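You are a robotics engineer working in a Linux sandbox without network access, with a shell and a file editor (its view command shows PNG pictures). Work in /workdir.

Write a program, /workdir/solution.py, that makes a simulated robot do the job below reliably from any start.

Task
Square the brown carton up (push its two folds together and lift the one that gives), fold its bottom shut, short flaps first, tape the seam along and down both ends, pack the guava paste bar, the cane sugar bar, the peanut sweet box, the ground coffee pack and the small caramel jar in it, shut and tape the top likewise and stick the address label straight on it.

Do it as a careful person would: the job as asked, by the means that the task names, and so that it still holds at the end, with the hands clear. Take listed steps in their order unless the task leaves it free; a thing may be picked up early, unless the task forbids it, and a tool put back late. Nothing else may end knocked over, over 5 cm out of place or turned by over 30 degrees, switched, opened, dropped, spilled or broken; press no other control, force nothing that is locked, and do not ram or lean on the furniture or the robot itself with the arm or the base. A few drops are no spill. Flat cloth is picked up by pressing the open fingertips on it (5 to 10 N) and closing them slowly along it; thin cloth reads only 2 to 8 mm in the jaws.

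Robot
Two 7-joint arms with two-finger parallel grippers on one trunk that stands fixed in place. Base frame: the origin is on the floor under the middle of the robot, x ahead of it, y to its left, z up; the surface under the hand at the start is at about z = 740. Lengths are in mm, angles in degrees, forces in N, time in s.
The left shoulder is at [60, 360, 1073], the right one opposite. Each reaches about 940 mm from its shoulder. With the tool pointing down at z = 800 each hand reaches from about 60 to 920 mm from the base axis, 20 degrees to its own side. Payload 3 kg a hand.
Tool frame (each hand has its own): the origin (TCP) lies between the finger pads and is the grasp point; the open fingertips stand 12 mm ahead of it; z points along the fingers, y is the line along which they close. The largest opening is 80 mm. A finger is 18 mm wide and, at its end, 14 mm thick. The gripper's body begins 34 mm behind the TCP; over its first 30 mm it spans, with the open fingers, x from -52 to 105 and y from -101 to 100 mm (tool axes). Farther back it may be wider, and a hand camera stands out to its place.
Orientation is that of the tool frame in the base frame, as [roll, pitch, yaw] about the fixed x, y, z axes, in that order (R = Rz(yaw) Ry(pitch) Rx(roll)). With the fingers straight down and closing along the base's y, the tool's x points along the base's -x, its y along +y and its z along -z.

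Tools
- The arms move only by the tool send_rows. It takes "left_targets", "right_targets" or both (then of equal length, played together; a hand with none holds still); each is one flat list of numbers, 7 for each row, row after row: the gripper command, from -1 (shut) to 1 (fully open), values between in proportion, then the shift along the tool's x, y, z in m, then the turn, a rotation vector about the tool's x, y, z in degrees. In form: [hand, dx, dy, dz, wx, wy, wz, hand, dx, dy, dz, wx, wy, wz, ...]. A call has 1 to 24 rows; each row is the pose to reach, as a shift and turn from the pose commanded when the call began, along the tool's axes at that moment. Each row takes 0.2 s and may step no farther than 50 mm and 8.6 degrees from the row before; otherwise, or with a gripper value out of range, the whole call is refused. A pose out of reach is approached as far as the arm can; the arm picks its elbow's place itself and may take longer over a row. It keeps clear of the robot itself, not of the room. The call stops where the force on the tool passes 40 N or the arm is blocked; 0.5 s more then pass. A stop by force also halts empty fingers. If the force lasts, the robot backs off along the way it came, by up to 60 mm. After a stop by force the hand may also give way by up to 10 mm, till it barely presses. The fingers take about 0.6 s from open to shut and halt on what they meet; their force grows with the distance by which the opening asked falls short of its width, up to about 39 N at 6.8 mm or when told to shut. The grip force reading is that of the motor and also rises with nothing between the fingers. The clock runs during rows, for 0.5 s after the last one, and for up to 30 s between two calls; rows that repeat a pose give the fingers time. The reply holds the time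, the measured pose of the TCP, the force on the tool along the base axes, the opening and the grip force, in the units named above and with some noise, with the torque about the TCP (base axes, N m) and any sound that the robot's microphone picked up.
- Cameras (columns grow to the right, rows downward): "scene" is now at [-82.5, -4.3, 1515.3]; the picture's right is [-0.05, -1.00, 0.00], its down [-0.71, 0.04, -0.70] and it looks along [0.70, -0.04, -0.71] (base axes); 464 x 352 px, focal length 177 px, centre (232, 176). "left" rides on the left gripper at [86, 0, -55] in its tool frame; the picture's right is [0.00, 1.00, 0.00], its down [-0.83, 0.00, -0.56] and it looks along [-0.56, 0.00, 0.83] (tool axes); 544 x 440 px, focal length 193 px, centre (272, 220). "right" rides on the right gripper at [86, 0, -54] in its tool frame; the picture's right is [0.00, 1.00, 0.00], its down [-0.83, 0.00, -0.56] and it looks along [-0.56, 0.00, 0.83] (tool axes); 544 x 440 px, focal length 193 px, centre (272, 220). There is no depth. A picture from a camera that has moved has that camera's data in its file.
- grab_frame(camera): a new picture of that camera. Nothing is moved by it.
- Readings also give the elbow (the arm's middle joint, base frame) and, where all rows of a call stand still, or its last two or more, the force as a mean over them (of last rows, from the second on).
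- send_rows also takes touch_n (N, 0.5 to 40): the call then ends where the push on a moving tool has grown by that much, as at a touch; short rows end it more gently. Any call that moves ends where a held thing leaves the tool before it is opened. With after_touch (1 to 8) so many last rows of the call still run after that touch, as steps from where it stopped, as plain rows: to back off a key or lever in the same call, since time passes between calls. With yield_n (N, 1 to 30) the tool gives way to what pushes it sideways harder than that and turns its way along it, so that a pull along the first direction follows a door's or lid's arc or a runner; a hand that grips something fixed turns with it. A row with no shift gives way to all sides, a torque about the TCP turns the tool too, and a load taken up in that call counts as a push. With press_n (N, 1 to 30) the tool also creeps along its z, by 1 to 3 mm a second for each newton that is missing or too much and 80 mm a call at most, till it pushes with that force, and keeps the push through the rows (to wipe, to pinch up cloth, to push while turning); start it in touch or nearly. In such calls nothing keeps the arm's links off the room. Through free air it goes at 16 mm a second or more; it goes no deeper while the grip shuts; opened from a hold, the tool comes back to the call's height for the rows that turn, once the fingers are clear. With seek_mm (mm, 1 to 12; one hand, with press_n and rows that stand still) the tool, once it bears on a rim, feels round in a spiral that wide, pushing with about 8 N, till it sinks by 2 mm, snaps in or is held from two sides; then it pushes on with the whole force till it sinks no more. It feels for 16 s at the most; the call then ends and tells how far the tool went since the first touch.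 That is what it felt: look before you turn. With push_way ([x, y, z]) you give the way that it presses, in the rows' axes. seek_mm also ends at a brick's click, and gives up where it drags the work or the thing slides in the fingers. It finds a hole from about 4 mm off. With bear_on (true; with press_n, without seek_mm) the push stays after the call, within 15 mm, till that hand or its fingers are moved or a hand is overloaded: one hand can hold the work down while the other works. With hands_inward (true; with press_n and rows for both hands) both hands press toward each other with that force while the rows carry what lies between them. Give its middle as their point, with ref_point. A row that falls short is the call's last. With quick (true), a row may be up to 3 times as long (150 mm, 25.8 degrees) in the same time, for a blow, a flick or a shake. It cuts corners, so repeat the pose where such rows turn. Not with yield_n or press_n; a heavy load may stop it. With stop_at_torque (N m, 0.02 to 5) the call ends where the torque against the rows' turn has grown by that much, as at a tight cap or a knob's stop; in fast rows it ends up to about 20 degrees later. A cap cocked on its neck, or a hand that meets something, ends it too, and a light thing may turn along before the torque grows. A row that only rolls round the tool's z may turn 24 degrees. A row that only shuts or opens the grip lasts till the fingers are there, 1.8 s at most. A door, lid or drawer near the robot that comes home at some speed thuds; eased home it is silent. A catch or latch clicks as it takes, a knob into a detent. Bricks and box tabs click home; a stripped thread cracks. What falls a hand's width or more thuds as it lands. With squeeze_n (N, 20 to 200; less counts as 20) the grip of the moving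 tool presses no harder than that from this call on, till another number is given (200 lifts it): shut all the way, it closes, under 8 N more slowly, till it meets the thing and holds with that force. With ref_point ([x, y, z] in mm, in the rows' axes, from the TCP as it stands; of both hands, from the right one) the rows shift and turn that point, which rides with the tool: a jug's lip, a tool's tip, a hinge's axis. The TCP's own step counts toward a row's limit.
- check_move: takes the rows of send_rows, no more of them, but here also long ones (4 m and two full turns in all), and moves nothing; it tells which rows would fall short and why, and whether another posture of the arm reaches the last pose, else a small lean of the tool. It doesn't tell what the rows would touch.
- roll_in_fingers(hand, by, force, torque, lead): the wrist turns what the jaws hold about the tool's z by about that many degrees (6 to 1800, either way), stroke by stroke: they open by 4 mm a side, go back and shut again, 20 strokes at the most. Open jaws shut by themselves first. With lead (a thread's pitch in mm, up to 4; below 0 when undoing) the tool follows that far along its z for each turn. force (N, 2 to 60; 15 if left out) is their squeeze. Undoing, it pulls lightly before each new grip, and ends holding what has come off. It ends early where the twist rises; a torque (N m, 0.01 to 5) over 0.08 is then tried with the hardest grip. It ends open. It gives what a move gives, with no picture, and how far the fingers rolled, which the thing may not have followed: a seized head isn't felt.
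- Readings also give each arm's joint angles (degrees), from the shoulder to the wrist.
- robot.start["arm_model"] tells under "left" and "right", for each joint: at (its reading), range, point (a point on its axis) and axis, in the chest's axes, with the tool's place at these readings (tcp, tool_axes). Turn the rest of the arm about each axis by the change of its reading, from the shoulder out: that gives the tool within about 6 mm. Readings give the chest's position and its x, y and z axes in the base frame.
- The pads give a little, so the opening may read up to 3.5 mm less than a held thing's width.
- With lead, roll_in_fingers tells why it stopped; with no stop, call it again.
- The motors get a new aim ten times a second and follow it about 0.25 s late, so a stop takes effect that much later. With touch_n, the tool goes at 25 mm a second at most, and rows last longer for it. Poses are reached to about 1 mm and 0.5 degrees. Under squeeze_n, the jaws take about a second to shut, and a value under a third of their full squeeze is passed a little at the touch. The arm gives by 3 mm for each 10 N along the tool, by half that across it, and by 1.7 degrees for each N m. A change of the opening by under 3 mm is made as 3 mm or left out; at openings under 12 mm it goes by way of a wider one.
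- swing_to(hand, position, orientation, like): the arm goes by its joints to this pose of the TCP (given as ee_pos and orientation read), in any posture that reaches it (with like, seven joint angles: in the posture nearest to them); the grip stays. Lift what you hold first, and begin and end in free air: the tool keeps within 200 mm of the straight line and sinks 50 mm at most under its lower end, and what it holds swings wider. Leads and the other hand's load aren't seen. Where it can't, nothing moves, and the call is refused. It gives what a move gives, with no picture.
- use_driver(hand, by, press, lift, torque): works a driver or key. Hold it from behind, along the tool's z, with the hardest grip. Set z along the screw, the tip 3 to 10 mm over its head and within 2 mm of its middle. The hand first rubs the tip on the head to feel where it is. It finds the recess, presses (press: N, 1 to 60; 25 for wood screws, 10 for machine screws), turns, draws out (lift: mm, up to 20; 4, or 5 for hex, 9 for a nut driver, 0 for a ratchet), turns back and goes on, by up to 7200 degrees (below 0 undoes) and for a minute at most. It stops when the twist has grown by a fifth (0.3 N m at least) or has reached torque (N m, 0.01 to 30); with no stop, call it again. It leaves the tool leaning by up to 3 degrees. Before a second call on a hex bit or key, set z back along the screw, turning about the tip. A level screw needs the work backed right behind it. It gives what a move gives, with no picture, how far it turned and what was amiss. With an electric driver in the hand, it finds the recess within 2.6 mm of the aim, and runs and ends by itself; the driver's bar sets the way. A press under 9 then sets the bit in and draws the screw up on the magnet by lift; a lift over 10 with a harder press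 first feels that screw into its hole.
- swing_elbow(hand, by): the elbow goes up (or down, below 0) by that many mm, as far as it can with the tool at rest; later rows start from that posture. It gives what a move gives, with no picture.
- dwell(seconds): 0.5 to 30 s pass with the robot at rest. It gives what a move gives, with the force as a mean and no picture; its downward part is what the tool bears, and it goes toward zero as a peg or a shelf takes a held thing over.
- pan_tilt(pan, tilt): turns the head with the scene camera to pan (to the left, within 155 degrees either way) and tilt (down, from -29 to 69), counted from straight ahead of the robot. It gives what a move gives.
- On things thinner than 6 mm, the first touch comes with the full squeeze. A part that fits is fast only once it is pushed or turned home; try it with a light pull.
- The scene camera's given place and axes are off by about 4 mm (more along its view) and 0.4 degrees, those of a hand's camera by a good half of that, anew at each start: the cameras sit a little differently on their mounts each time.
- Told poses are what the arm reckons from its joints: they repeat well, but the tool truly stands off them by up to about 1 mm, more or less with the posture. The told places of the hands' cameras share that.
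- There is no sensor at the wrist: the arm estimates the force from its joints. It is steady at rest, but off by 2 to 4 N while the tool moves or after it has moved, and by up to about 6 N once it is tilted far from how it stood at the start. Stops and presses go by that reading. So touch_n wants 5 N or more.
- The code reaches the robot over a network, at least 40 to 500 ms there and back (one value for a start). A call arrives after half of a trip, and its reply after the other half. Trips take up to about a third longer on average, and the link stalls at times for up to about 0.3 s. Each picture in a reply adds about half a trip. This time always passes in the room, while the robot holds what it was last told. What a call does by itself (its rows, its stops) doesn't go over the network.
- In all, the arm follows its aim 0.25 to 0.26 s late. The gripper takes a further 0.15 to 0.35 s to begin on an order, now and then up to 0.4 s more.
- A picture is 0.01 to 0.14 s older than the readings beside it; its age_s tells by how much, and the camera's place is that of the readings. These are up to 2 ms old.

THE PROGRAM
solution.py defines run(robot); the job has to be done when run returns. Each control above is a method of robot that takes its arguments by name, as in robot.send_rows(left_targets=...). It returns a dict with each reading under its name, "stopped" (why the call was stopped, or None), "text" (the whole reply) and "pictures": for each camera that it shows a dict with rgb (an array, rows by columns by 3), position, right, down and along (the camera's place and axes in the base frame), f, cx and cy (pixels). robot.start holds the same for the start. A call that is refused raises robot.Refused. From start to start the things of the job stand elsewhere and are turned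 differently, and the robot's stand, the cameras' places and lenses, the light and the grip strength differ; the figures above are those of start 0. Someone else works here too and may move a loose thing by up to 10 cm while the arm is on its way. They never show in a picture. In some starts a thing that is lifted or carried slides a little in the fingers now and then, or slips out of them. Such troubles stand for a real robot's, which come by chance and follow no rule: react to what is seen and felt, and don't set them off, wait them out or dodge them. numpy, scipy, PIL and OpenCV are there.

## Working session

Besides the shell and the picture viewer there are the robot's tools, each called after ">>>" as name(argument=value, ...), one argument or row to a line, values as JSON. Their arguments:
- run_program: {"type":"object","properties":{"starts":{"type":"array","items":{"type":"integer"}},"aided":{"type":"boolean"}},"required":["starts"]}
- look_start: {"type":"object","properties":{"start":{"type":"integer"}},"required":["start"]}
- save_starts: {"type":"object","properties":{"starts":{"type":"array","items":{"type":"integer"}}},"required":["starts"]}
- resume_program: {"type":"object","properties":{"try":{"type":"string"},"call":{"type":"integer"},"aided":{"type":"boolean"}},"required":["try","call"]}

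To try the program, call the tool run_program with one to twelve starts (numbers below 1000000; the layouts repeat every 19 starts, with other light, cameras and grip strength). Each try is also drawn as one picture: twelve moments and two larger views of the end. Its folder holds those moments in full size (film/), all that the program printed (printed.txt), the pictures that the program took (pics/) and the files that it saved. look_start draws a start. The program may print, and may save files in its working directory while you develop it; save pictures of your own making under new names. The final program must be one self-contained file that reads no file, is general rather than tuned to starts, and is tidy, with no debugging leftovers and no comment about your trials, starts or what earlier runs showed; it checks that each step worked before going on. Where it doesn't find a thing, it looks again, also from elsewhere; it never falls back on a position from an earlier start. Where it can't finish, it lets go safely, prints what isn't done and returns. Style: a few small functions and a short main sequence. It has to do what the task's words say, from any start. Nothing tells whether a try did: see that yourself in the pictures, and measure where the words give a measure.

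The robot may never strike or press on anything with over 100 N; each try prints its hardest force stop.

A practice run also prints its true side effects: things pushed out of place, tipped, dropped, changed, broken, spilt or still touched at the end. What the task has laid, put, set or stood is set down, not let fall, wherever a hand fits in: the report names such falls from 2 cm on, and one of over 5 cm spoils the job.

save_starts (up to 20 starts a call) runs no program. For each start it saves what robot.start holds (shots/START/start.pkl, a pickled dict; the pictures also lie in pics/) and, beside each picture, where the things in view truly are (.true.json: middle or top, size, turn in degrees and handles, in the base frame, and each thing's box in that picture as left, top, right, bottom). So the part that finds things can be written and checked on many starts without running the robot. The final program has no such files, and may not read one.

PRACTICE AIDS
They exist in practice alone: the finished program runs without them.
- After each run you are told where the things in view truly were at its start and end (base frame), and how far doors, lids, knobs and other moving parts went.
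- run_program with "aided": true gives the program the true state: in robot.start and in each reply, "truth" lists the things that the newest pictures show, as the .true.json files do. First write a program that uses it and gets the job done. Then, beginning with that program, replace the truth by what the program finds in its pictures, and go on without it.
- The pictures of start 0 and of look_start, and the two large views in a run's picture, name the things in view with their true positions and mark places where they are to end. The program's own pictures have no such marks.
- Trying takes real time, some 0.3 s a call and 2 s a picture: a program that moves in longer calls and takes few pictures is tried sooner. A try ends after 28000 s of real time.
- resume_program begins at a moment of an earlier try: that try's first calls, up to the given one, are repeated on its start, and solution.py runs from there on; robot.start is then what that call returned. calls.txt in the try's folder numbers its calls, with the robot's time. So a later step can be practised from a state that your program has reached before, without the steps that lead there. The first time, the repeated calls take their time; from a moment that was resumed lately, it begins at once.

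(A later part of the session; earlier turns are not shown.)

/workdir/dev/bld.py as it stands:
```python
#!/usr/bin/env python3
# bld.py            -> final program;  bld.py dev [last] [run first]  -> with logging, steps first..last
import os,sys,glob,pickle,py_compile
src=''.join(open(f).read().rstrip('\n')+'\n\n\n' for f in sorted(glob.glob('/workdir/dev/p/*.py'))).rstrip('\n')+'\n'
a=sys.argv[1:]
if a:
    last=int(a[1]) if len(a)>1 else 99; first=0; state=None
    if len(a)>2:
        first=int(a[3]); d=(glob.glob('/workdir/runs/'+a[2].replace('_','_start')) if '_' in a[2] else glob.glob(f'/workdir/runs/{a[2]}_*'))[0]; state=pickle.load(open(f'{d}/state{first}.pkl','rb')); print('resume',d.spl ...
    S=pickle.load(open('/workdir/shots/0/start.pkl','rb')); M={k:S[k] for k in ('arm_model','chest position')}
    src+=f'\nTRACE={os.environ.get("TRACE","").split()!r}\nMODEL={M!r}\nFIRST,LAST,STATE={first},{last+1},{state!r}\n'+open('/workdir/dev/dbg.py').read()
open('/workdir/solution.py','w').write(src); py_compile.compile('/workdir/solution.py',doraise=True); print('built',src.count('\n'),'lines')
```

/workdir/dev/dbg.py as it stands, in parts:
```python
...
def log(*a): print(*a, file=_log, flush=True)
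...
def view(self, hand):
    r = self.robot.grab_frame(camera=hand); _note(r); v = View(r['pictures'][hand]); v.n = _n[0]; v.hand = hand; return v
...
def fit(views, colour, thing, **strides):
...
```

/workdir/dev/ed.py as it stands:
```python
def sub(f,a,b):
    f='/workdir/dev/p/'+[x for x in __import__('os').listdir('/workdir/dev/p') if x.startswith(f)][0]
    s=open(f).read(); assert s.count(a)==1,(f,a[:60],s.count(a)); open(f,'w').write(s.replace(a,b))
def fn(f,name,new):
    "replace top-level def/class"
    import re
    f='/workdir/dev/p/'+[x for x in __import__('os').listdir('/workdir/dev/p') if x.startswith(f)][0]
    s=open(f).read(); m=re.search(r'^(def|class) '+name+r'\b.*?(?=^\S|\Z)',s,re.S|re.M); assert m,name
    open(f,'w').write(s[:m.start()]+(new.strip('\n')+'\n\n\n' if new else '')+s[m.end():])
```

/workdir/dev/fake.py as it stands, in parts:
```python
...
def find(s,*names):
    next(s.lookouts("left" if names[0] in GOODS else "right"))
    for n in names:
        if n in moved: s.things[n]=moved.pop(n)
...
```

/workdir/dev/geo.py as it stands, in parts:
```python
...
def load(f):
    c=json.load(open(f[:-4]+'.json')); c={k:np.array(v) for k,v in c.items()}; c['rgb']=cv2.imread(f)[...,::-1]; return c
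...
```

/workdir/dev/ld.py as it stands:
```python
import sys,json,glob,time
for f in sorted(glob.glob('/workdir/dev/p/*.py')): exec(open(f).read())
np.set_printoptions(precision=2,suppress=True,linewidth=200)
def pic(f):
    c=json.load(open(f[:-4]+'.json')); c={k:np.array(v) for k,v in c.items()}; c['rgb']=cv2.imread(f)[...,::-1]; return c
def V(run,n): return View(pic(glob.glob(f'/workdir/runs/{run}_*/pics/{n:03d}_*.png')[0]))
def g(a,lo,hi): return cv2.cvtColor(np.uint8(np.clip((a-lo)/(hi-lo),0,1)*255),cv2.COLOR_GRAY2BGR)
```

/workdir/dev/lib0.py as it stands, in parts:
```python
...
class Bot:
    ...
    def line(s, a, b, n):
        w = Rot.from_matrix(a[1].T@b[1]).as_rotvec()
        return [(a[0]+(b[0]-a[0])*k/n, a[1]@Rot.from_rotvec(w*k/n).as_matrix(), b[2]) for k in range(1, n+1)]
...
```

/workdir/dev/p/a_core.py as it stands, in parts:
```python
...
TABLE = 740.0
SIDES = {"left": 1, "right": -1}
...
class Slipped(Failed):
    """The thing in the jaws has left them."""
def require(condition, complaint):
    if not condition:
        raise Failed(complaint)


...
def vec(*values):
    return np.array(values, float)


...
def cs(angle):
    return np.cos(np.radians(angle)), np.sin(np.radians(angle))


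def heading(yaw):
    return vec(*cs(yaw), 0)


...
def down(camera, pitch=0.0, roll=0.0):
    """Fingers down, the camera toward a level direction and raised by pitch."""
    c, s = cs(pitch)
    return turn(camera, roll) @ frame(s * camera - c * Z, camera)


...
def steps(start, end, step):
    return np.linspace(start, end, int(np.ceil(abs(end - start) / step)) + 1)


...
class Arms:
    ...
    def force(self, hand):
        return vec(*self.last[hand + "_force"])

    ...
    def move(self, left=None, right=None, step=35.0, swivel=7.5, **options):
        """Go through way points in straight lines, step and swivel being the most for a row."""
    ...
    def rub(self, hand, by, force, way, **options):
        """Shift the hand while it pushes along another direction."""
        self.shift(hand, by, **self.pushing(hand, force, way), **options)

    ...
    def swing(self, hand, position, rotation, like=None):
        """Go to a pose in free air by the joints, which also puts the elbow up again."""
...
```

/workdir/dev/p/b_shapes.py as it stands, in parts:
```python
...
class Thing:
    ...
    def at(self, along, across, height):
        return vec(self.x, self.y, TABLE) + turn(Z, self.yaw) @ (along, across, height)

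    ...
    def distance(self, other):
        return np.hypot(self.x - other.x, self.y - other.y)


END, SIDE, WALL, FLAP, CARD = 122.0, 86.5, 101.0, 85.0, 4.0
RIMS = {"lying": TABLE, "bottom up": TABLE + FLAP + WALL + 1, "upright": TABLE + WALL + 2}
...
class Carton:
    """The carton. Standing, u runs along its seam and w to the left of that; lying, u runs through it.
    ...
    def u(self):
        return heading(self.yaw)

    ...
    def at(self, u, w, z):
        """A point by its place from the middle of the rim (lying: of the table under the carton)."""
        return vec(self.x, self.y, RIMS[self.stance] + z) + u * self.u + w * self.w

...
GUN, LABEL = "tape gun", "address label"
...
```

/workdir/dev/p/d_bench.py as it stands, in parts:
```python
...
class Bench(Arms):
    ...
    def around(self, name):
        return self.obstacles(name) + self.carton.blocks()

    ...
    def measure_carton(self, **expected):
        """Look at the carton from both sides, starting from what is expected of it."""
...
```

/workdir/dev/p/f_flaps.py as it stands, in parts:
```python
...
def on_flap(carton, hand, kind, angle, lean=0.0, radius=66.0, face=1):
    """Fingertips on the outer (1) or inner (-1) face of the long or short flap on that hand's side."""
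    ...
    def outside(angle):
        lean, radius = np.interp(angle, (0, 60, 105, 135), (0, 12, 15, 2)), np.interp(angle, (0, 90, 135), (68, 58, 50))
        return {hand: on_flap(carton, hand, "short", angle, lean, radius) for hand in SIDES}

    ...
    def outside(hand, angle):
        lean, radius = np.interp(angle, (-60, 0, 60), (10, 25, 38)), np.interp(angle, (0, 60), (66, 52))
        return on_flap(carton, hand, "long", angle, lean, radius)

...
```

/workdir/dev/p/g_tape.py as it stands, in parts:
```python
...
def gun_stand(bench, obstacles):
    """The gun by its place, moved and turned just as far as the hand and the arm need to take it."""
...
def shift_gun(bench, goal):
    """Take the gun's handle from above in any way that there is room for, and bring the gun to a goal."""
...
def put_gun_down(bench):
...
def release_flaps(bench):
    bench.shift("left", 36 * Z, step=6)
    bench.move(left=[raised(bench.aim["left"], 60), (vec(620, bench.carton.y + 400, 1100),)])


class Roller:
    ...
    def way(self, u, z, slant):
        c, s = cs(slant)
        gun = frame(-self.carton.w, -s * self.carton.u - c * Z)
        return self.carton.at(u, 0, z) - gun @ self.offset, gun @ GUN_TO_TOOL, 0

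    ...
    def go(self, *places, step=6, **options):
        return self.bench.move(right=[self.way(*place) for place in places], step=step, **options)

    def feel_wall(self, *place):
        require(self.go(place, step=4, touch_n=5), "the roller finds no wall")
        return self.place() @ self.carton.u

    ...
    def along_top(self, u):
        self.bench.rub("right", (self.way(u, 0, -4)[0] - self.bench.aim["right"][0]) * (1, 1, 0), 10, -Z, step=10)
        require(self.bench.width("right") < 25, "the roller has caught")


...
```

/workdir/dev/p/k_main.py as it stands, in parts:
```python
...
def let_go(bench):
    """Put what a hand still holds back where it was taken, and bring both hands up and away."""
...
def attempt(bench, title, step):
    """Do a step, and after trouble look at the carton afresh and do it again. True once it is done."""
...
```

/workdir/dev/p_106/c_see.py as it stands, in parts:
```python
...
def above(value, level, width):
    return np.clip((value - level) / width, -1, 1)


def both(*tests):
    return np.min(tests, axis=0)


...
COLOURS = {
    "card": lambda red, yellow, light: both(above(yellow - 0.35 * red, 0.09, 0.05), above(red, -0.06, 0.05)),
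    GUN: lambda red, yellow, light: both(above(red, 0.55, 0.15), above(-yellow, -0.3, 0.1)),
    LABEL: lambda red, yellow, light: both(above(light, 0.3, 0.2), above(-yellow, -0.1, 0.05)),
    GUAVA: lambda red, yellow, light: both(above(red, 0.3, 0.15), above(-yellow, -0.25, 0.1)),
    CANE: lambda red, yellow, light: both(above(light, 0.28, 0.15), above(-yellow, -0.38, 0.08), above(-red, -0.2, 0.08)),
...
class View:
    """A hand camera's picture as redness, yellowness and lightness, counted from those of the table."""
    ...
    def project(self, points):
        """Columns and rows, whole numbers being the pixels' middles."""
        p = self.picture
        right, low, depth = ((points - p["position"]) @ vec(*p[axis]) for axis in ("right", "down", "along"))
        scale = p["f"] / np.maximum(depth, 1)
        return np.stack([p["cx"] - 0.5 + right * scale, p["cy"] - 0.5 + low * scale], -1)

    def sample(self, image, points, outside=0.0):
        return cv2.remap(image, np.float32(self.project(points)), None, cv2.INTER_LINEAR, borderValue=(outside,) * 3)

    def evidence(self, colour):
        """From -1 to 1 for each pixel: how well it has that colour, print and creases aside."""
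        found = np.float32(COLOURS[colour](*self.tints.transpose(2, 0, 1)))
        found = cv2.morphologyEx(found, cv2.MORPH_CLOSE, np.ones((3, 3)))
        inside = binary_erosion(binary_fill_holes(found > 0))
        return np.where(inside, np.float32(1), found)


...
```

View /tmp/u.jpg

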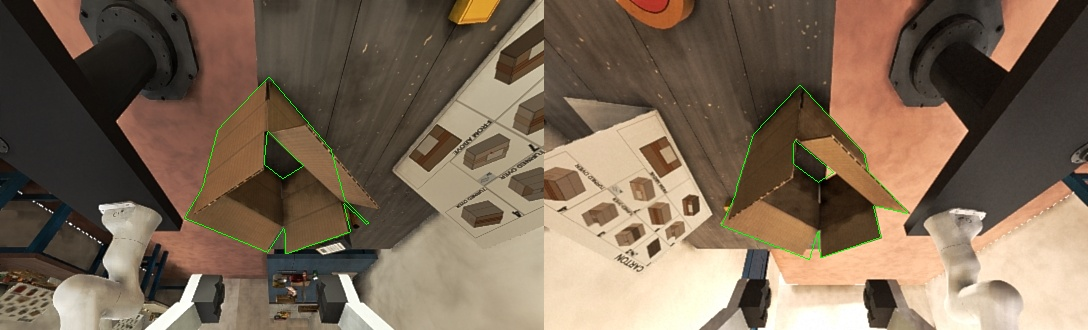

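```bash
cd /workdir/dev; cat > ev.py <<'P'
from ld import *
import pickle
pics,g0,c,t=pickle.load(open(glob.glob('/workdir/runs/'+sys.argv[1])[0],'rb')); ims=[]
for p in pics:
    v=View(p); ims.append(g(v.evidence('card'),-1,1)[60:,120:424])
for p in pics:
    v=View(p); ims.append(g(v.tints[...,1]-.35*v.tints[...,0],-.1,.4)[60:,120:424])
cv2.imwrite('/tmp/u.png',np.hstack(ims))
P
python3 ev.py 108_start27/fit061.pkl
```

```text
(no output)
```

View /tmp/u.png

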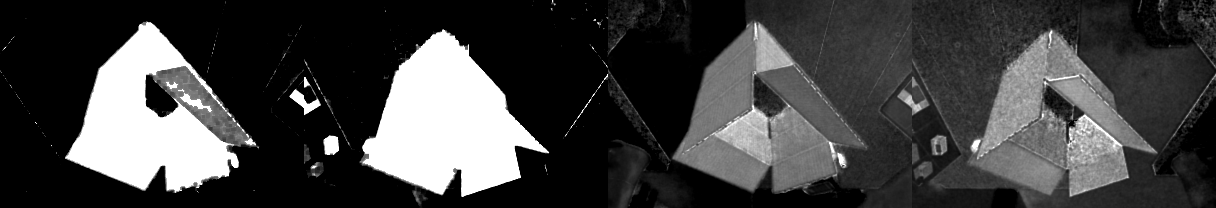

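```bash
cd /workdir/dev; nproc; cat > th.py <<'P'
from ld import *
import pickle
from multiprocessing import Pool
cv2.setNumThreads(1)
fs=[]
for f in sorted(glob.glob('/workdir/runs/10[5-9]_*/fit*.pkl')+glob.glob('/workdir/runs/11*/fit*.pkl')):
    pics,g0,c,t=pickle.load(open(f,'rb'))
    if c['stance']!='lying' and 'brown carton inside' in t and abs(t['brown carton inside']['top'][0]-c['x'])<30: fs.append(f)
fs=fs[::max(1,len(fs)//110)]
TH=[(.09,.05),(.07,.04),(.055,.04)]
def one(f):
    pics,g0,c,t=pickle.load(open(f,'rb')); vs=[View(p) for p in pics]; o=[]
    ins=t['brown carton inside']; yaw=(ins['yaw']-c['yaw']+90)%180-90+c['yaw']
    lw=t.get('brown carton left wall',{}).get('now',89)
    mid=vec(*ins['top'][:2])-86.5*cs(lw)[0]*heading(yaw)[:2]*(1 if c['stance']=='bottom up' else 0)
    for a,b in TH:
        COLOURS['card']=lambda red,yellow,light: both(above(yellow-0.35*red,a,b),above(red,-0.06,0.05))
        r,s=fit(vs,'card',Carton(**g0),x=12,y=12,yaw=6,corner=8,near=16,far=16,left=16,right=16)
        o.append((np.hypot(r.x-mid[0],r.y-mid[1]),abs(r.yaw-yaw),s))
    return o
if __name__=='__main__':
    R=np.array(Pool(4).map(one,fs)); print(len(fs))
    for i,th in enumerate(TH): print(th,'pos',np.percentile(R[:,i,0],[50,90,97,100]),'yaw',np.percentile(R[:,i,1],[50,90,100]),'share',np.percentile(R[:,i,2],[0,3,50]))
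    for k in np.argsort(-R[:,:,0].max(1))[:6]: print(fs[k][14:],R[k,:,0])
P
time python3 th.py
```

```text
2
168
(0.09, 0.05) pos [3.62 5.29 5.95 8.78] yaw [0.56 1.64 2.76] share [0.92 0.96 0.98]
(0.07, 0.04) pos [ 3.64  5.32  6.82 26.39] yaw [ 0.54  1.69 52.88] share [0.87 0.97 0.98]
(0.055, 0.04) pos [  3.99   6.38  22.03 182.18] yaw [ 0.69  2.18 52.88] share [0.88 0.96 0.98]
105_start26/fit197.pkl [  2.24   8.99 182.18]
105_start26/fit189.pkl [  2.8    5.68 172.7 ]
106_start15/fit362.pkl [ 3.61 10.53 31.72]
105_start26/fit333.pkl [ 4.64 26.39 27.81]
105_start26/fit154.pkl [ 3.92  4.73 22.59]
105_start26/fit205.pkl [ 3.68  4.55 22.04]
real	1m36.278s
user	3m6.758s
sys	0m1.030s
```

```bash
cd /workdir/dev; cat > th2.py <<'P'
from ld import *
import pickle,collections
D=collections.defaultdict(list)
for f in sorted(glob.glob('/workdir/runs/10[5-9]_*/fit*.pkl')+glob.glob('/workdir/runs/11*/fit*.pkl')):
    pics,g0,c,t=pickle.load(open(f,'rb'))
    if c['stance']=='lying' or 'brown carton inside' not in t or 'brown carton back wall' not in t: continue
    ins=t['brown carton inside']; C=Carton(**c)
    if abs(ins['top'][0]-c['x'])>30 or abs(c['yaw']+45)>10: continue
    yaw=(ins['yaw']-c['yaw']+90)%180-90+c['yaw']; lw=t.get('brown carton left wall',{}).get('now',89)
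    mid=vec(*ins['top'][:2],0)-86.5*cs(lw)[0]*heading(yaw)*(1 if c['stance']=='bottom up' else 0); d=mid-vec(c['x'],c['y'],0)
    D[c['stance'],c['left']>70,c['left']>20,c['near']>40,c['left']<-20].append((d@C.u,d@C.w,yaw-c['yaw']))
for k,v in sorted(D.items()): print(k,len(v),np.mean(v,0),np.std(v,0))
P
python3 th2.py
```

```text
('bottom up', False, False, False, False) 17 [-1.31 -3.08 -0.09] [2.03 1.98 0.79]
('bottom up', False, False, False, True) 17 [-1.52 -2.08 -0.15] [1.77 1.72 0.8 ]
('bottom up', False, False, True, True) 21 [-1.67 -0.96  1.09] [1.86 2.05 0.87]
('bottom up', False, True, True, False) 43 [-0.46 -2.97 -0.1 ] [1.51 1.39 0.68]
('bottom up', True, True, True, False) 27 [-2.24 -2.32 -0.62] [1.74 1.48 0.79]
('upright', False, False, False, False) 6 [-0.17 -2.65  0.04] [2.53 1.8  0.56]
('upright', False, False, False, True) 20 [-0.09 -1.32  0.47] [2.56 1.21 0.5 ]
('upright', False, False, True, True) 3 [-1.91 -2.45  1.52] [2.17 0.8  0.98]
('upright', False, True, True, False) 7 [-1.91 -2.75  0.73] [2.3  1.91 0.48]
('upright', True, True, True, False) 3 [-5.96 -2.39  1.08] [0.67 2.33 0.14]
```

```bash
cd /workdir/dev; python3 - <<'P'
from ed import sub,fn
sub('g_','''    def along_top(self, u):
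        self.bench.rub("right", (self.way(u, 0, -4)[0] - self.bench.aim["right"][0]) * (1, 1, 0), 10, -Z, step=10)
''','''    def along_top(self, u, force):
        self.bench.rub("right", (self.way(u, 0, -4)[0] - self.bench.aim["right"][0]) * (1, 1, 0), force, -Z, step=7)
''')
sub('g_','''    roller.along_top(25)
    release_flaps(bench)
    for u in (-30, -60, -80, -100, wall + 17):
        roller.along_top(u)
''','''    roller.along_top(25, 10)
    release_flaps(bench)
    roller.along_top(wall + 19, 17)  # so hard that the tape's pull does not tip the carton
''')
fn('g_','taped','''
def taped(view, carton, u, z):
    """The share of these places along the seam that are deeper in colour, or glossier, than the card beside them."""
    points = np.array([[carton.at(*place) for place in np.broadcast(u, w, z)] for w in (-11, 11, -48, 48)])
    look = view.sample(view.tints, points) @ (1, 1, 1.2)
    return np.mean(look[:2].min(0) > look[2:].mean(0) + 0.08)
''')
sub('f_','''        lean = np.interp(angle, (-40, 0), (0, 12))
        return {hand: on_flap(carton, hand, kind, angle, lean, face=-1) for hand in SIDES}
''','''        lean = np.interp(angle, (-40, 0), (0, 12))
        return {hand: on_flap(carton, hand, kind, angle * (1 + skew * side), lean, face=-1)
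                for hand, side in SIDES.items()}
''')
sub('f_','''    carton = bench.carton

    def inside(angle):''','''    carton = bench.carton
    skew = 0.1 * (kind == "long")  # the left hand's camera needs more room

    def inside(angle):''')
sub('f_','steps(first, -100, 6)','steps(first, -102, 6)')
sub('f_','''np.interp(angle, (0, 60), (66, 52))
        return on_flap(carton, hand, "long", angle, lean, radius)
''','''np.interp(angle, (-60, -20, 10, 60), (66, 74, 74, 52))
        return on_flap(carton, hand, "long", angle, lean, radius)
''')
sub('f_','''[(beside + 110 * Z, *outside(hand, -66)[1:]), (beside,)]})
        for angles in (steps(-66, -18, 6), steps(-12, 0, 6), steps(4, 16, 4), steps(22, 34, 6), steps(40, 46, 6), steps(52, 58, 6)):
            bench.move(**{hand: [outside(hand, angle) for angle in angles]})
            require(np.linalg.norm(bench.force(hand)) < 20, "a long flap jams")
        bench.move(**{hand: [outside(hand, angle) for angle in steps(64, 93, 6)]})
''','''[(beside + 110 * Z, *outside(hand, -70)[1:]), (beside,)]})
        for first, last in ((-70, 16), (22, 52), (58, 93)):
            require(np.linalg.norm(bench.force(hand)) < 20, "a long flap jams")
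            bench.move(**{**bench.aim, hand: [outside(hand, angle) for angle in steps(first, last, 5)]})
''')
sub('f_','outside("right", -66)[1]','outside("right", -70)[1]')
sub('f_','(carton.at(0, 50, 7),), step=8','(carton.at(0, 50, 4),), step=8')
sub('k_','range(5)','range(8)')
P
cat > tc.py <<'P'
from ld import *
import pickle,re
for d in sorted(glob.glob('/workdir/runs/108_*')):
    L=open(d+'/log.txt').read().split('\n')
    i=next(i for i,l in enumerate(L) if l.startswith('FELT taped')); n=int([l for l in L[:i] if l.startswith('FIT') and 'card' in l][-1].split()[1])
    c=Carton(**pickle.load(open(f'{d}/fit{n:03d}.pkl','rb'))[2])
    for hand,side in SIDES.items():
        for f in sorted(glob.glob(d+f'/pics/*_{hand}.png')):
            p=pic(f)
            if abs(p['position'][2]-c.at(0,0,181)[2])<8 and abs((p['position']-c.at(0,0,0))@c.u+side*267)<15:
                v=View(p)
                for u,z in ((-side*steps(0,115,12),3),(-side*124,steps(-8,-72,6))):
                    pts=np.array([[c.at(*q) for q in np.broadcast(u,w,z)] for w in (-11,11,-48,48)]); k=v.sample(v.tints,pts)@(1,1,1.2)
                    print(d[-2:],hand[0],np.int32(100*(k[:2].min(0)-k[2:].mean(0))),end=' ')
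                print(); break
P
python3 tc.py
```

```text
12 l [22 22 23 24 25 24 27 23 21 24 20] 12 l [40 29 27 27 27 32 32 31 27  9 -2 -4] 
12 r [ 5  6 11 15 15 15  7  2  0  0  9] 12 r [29 32 33 39 45 52 55 56 44 26 20 18] 
27 l [27 27 27 23 24 24 27 17 -5 -6 -4] 27 l [36 29 29 29 30 32 33 32 25  7 -2 -3] 
27 r [10 14 17 17 19 17  0 -3 -1  0 38] 27 r [25 29 30 36 39 15  9 13 14 15 13 11] 
33 l [18 19 20 20 22 22 23 23 25 24 25] 33 l [40 29 31 30 30 31 31 31 30 24  2 -4] 
33 r [12 14 17 16 20 17 17  2 -1 -2  2] 33 r [29 31 40 42 52 52 30 29 27 30 29 27] 
```

```bash
cd /workdir/dev; cat > tails.py <<'P'
# tails.py RUNGLOB : unfolded tape from the check views (near half by left, far half by right); green ticks at 30/50 mm down
from ld import *
import pickle,re
rows=[]
for d in sorted(glob.glob('/workdir/runs/'+sys.argv[1])):
    cs_=[Carton(**pickle.load(open(f,'rb'))[2]) for f in sorted(glob.glob(d+'/fit*.pkl'))]; cs_=[c for c in cs_]
    got={}
    for f in sorted(glob.glob(d+'/pics/*_left.png')+glob.glob(d+'/pics/*_right.png')):
        p=pic(f); side=1 if 'left' in f[-9:] else -1
        if abs(p['along'][2]+.657)>.03: continue
        for c in cs_:
            if c.stance!='lying' and c.left>70 and np.linalg.norm(p['position']-c.at(-side*267.3,0,181))<3.5:
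                s,w=np.meshgrid(np.arange(-200,0,1.)+200*(side<0),np.arange(50,-50,-1.))
                pts=c.at(0,0,2)+np.clip(s,-124,124)[...,None]*c.u+w[...,None]*c.w-np.maximum(abs(s)-124,0)[...,None]*Z
                im=cv2.remap(np.ascontiguousarray(p['rgb'][...,::-1]),np.float32(View(p).project(pts)),None,cv2.INTER_CUBIC)
                im=np.uint8(np.clip(im*(150/np.percentile(im[...,2],70,axis=0))[None,:,None],0,255))
                for k in (124,154,174): x=200-k if side>0 else k; cv2.line(im,(x,0),(x,15),(0,255,0))
                got.setdefault(c.stance,{}).setdefault(side,[]).append(im); break
    z=np.zeros((100,200,3),np.uint8); k=int(sys.argv[2]) if len(sys.argv)>2 else -1
    row=np.hstack([got.get(st,{}).get(side,[z])[k] for st in ('bottom up','upright') for side in (1,-1)]); cv2.putText(row,d.split('start')[-1],(90,95),0,.5,(255,255,255)); rows.append(row)
cv2.imwrite('/tmp/u.png',np.vstack(rows))
P
python3 tails.py '108_*' 0
```

```text
(no output)
```

View /tmp/u.png

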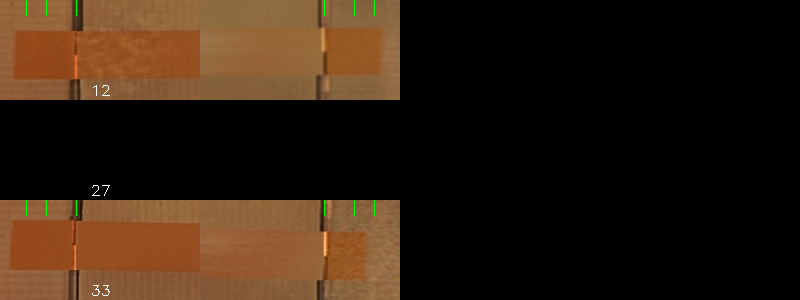

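```bash
cd /workdir/dev; sed -i 's/k=v.sample(v.tints,pts)@(1,1,1.2)/T=v.sample(v.tints,pts); k=T[...,0]+T[...,1]; l=T[...,2]/; s/np.int32(100\*(k\[:2\].min(0)-k\[2:\].mean(0)))/np.int32(100*(k[:2].min(0)-k[2:].mean(0))),np.int32(100*(l[:2].min(0)-l[2:].mean(0)))/' tc.py; python3 tc.py | tr -s ' '
```

```text
12 l [53 50 52 50 54 43 40 41 46 40 43] [-25 -24 -25 -23 -26 -22 -16 -20 -23 -16 -29] 12 l [77 74 70 72 71 71 64 71 70 18 -2 -1] [-34 -37 -35 -37 -38 -35 -34 -33 -35 -14 0 -3] 
12 r [-12 -6 0 3 10 15 19 18 16 13 16] [ 9 5 4 3 -1 -2 -10 -14 -14 -15 -11] 12 r [62 62 61 64 59 58 57 55 28 2 -2 0] [-27 -26 -23 -20 -16 -7 -1 0 8 19 19 15] 
27 l [48 51 51 52 51 53 51 36 -3 -2 -4] [-21 -21 -21 -23 -23 -24 -21 -22 -2 -3 0] 27 l [67 65 65 64 67 66 68 68 59 7 -1 -2] [-28 -33 -34 -33 -32 -30 -29 -30 -31 -6 0 0] 
27 r [-9 -2 0 4 12 17 17 19 15 14 -3] [ 8 6 7 3 1 -3 -17 -19 -15 -16 27] 27 r [65 62 57 59 48 5 0 -3 1 1 1 0] [-34 -36 -22 -20 -15 6 6 14 10 10 10 10] 
33 l [51 54 53 55 54 56 54 55 53 51 54] [-27 -29 -29 -30 -26 -28 -26 -26 -23 -25 -24] 33 l [73 70 69 67 67 68 66 68 68 58 3 -4] [-27 -34 -31 -31 -30 -30 -29 -31 -31 -28 -3 0] 
33 r [ 0 5 7 14 18 23 21 22 18 11 14] [ -5 -4 -3 -8 -3 -6 -4 -18 -18 -18 -15] 33 r [50 54 56 51 55 33 0 -1 -5 -4 -3 -5] [-16 -20 -19 -6 -6 5 18 25 27 29 27 26] 
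```

```bash
cd /workdir/dev; python3 - <<'P'
from ed import sub,fn
fn('g_','taped','''
def taped(views, carton, u, z):
    """The share of these places along the seam that some view shows in a deeper colour than the card beside them."""
    points = np.array([[carton.at(*place) for place in np.broadcast(u, w, z)] for w in (-10, 10, -48, 48)])
    depths = [view.sample(view.tints[..., 0] + view.tints[..., 1], points) for view in views]
    return np.any([depth[:2].min(0) > depth[2:].max(0) + 0.1 for depth in depths], axis=0).mean()
''')
fn('g_','check_tape','''
def check_tape(bench):
    """Look from all four sides, since the tape's gloss hides it from some."""
    carton = bench.measure_carton(near=90, far=90, left=90, right=90)
    views = [bench.view(hand) for hand in SIDES]
    for hand, side in SIDES.items():
        bench.swing(hand, carton.at(-side * 170, 0, 150), down(-side * carton.u, -15))
        views.append(bench.view(hand))
        require(taped(views[-1:], carton, -side * (END + 2), steps(-14, -34, 2)) > 0.8, "an end is not taped")
    require(taped(views, carton, steps(-108, 108, 6), 3) > 0.94, "the seam is not taped")
''')
sub('g_','''    p, R, _ = roller.way(175, -36, 60)
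''','''    low = max(-46, TABLE + 64 - RIMS[carton.stance])
    p, R, _ = roller.way(175, low, 60)
''')
sub('g_','''    roller.go((175, -36, 60), (168, -36, 60), step=20)
    wall = roller.feel_wall(118, -36, 60)
    roller.go(*[(wall - 5.5, -36, 60)] * 2,''','''    roller.go((175, low, 60), (168, low, 60), step=20)
    wall = roller.feel_wall(118, low, 60)
    roller.go(*[(wall - 5.5, low, 60)] * 2,''')
P
grep -n "def put_gun_down" -A10 p/g_tape.py | head -3; python3 - <<'P'
import json
L=json.load(open('/workdir/dev/lay.json')); print(type(L), (L[0] if isinstance(L,list) else list(L.items())[0]))
P
```

```text
60:def put_gun_down(bench):
61-    gun = gun_stand(bench, bench.around(GUN))
62-    p, R, _ = gun_grasp(gun)
<class 'dict'> ('0', {'flat': [710.0, -10.0, 0.0], 'guava': [575.0, 258.0, -54.0], 'cane': [755.0, 309.0, -83.0], 'peanut': [847.0, 295.0, 52.0], 'coffee': [794.0, 488.0, 75.0], 'jar': [665.0, 386.0, -84.0], 'label': [695.0, -485.0, 0.0], 'gun': [631.0, -337.0, 2.0]})
```

```bash
cd /workdir/dev; cat > slips.py <<'P'
import glob,re,sys
for f in sorted(sum((glob.glob(f'/workdir/runs/{g}_*/log.txt') for g in sys.argv[1:]),[])):
    L=open(f).read().split('\n'); n=0; o=[]; step=''
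    for i,l in enumerate(L):
        if l.startswith('STEP'): step=l.split()[1]
        m=re.match(r'\s+(\d+) t(\d+) (\S+) [lr]\[(.*?)\]',l)
        if not m: continue
        if m[3].endswith('take>grip'): n+=1; t0=int(m[2]); z0=int(m[4].split()[2])
        if 'left the tool' in l or 'held thing' in l: o.append(f"s{step} {m[3].split('>')[-1]} +{int(m[2])-t0}s dz{int(m[4].split()[2])-z0} at[{m[4]}]")
    print(f.split('/')[3],'takes',n,'|','; '.join(o))
P
python3 slips.py '10[3-8]'; grep -l "left the tool\|held thing" /workdir/runs/07[6-9]*/log.txt /workdir/runs/09*/log.txt /workdir/runs/10[0-2]*/log.txt 2>/dev/null | xargs grep -h -B1 "held thing" | cut -c1-140 | head -30
```

```text
103_start0 takes 1 | 
104_start0 takes 0 | 
105_start14 takes 0 | 
105_start21 takes 0 | 
105_start26 takes 11 | 
105_start8 takes 1 | 
106_start12 takes 19 | 
106_start14 takes 7 | 
106_start15 takes 10 | 
106_start21 takes 6 | 
106_start5 takes 3 | s6 take_gun +3s dz143 at[736 -371 912]; s7 carry_between +119s dz148 at[696 144 917]
106_start8 takes 2 | 
107_start12 takes 2 | 
107_start24 takes 7 | 
107_start27 takes 5 | s7 put_gun_down +96s dz61 at[755 -337 829]
107_start33 takes 8 | 
108_start12 takes 10 | 
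108_start27 takes 6 | s7 take_gun +3s dz151 at[756 -335 920]; s7 put_gun_down +102s dz202 at[757 -338 971]; s7 take_gun +2s dz32 at[752 -337 801]
108_start33 takes 4 | 
[shut] t=492.5 l:[647.7 271.2 765.3] F[-3.3  0.9 -0.1] w50.0
!! ['stopped in row 5 (left hand): the held thing left the tool; the commanded pose is now the measured one'] {'left': array([630.7, 274.3, 
[HALT] t=495.7 stop=stopped in row 5 (left hand): the held thing left the tool; the commanded pose is now the measured one
--
    r [619.8, -330.0, 1099.9] [179.8, 0.2, -179.8] F [2.1, 1.3, 0.9] T [0.0, 0.22, -0.12] w 50.2 0.0 q [6, 1, -3, 113, 0, 66, 3] err [-0.1 -
     ['stopped in row 5 (left hand): the held thing left the tool; the commanded pose is now the measured one']
--
40 531.2 [-3.6 -0.8 10.5] 0 50.0 30.0 [-2.2 -0.1 -2.4]
!! ['stopped in row 4 (left hand): the held thing left the tool; the commanded pose is now the measured one'] {'left': array([637.4, 275.1, 
--
40 601.0 [-4.2  0.1  9.5] 0 50.0 29.8 [-2.2  0.5 -4.4]
!! ['stopped in row 4 (left hand): the held thing left the tool; the commanded pose is now the measured one'] {'left': array([636.1, 282.7, 
```

```bash
cd /workdir/dev; python3 - <<'P'
from ed import sub,fn
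sub('a_','''        self.robot, self.last, self.sounds = robot, robot.start, []
''','''        self.robot, self.last, self.sounds, self.fallen = robot, robot.start, [], False
''')
sub('a_','''            raise Slipped(''','''            self.fallen = True
            raise Slipped(''')
sub('d_','''        self.taken = way
''','''        self.taken, self.fallen = way, False
''')
fn('g_','return_gun','''
def return_gun(bench, goal=None):
    """Bring the gun back to its place if it has strayed or fallen."""
    bench.find(GUN)
    gun, goal = bench.things[GUN], goal or bench.gun_place
    if bench.fallen or goal.distance(gun) > 15 or cs(goal.yaw - gun.yaw)[0] < 0.96:
        shift_gun(bench, goal)
''')
sub('g_','''    put_gun_down(bench)
    check_tape(bench)
''','''    stand = gun_stand(bench, bench.around(GUN))
    try:
        put_gun_down(bench, stand)
    except Slipped:
        let_go(bench)
        attempt(bench, "pick the gun up", partial(return_gun, goal=stand))
    check_tape(bench)
''')
sub('g_','''def put_gun_down(bench):
    gun = gun_stand(bench, bench.around(GUN))
''','''def put_gun_down(bench, gun):
''')
sub('i_','vec(640, carton.y + 280, 1000), down(Y))','vec(640, carton.y + 280, 1000), down(Y, style[1]))')
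P
python3 fake.py 2,7 2>&1 | tail -8; ./bld.py dev
```

```text
2 9 carton 626 -25 -45
   moved guava paste bar [600. 280. 768.]
   moved cane sugar bar [660. 280. 764.]
7 3 carton 626 51 -40
    7 7 tape_shut>check_tape right 12 10 j4 (755, -58, 1077)
7 8 carton 612 100 -90
7 9 carton 626 51 -40
   moved ground coffee pack [780. 430. 774.]
built 1513 lines
```

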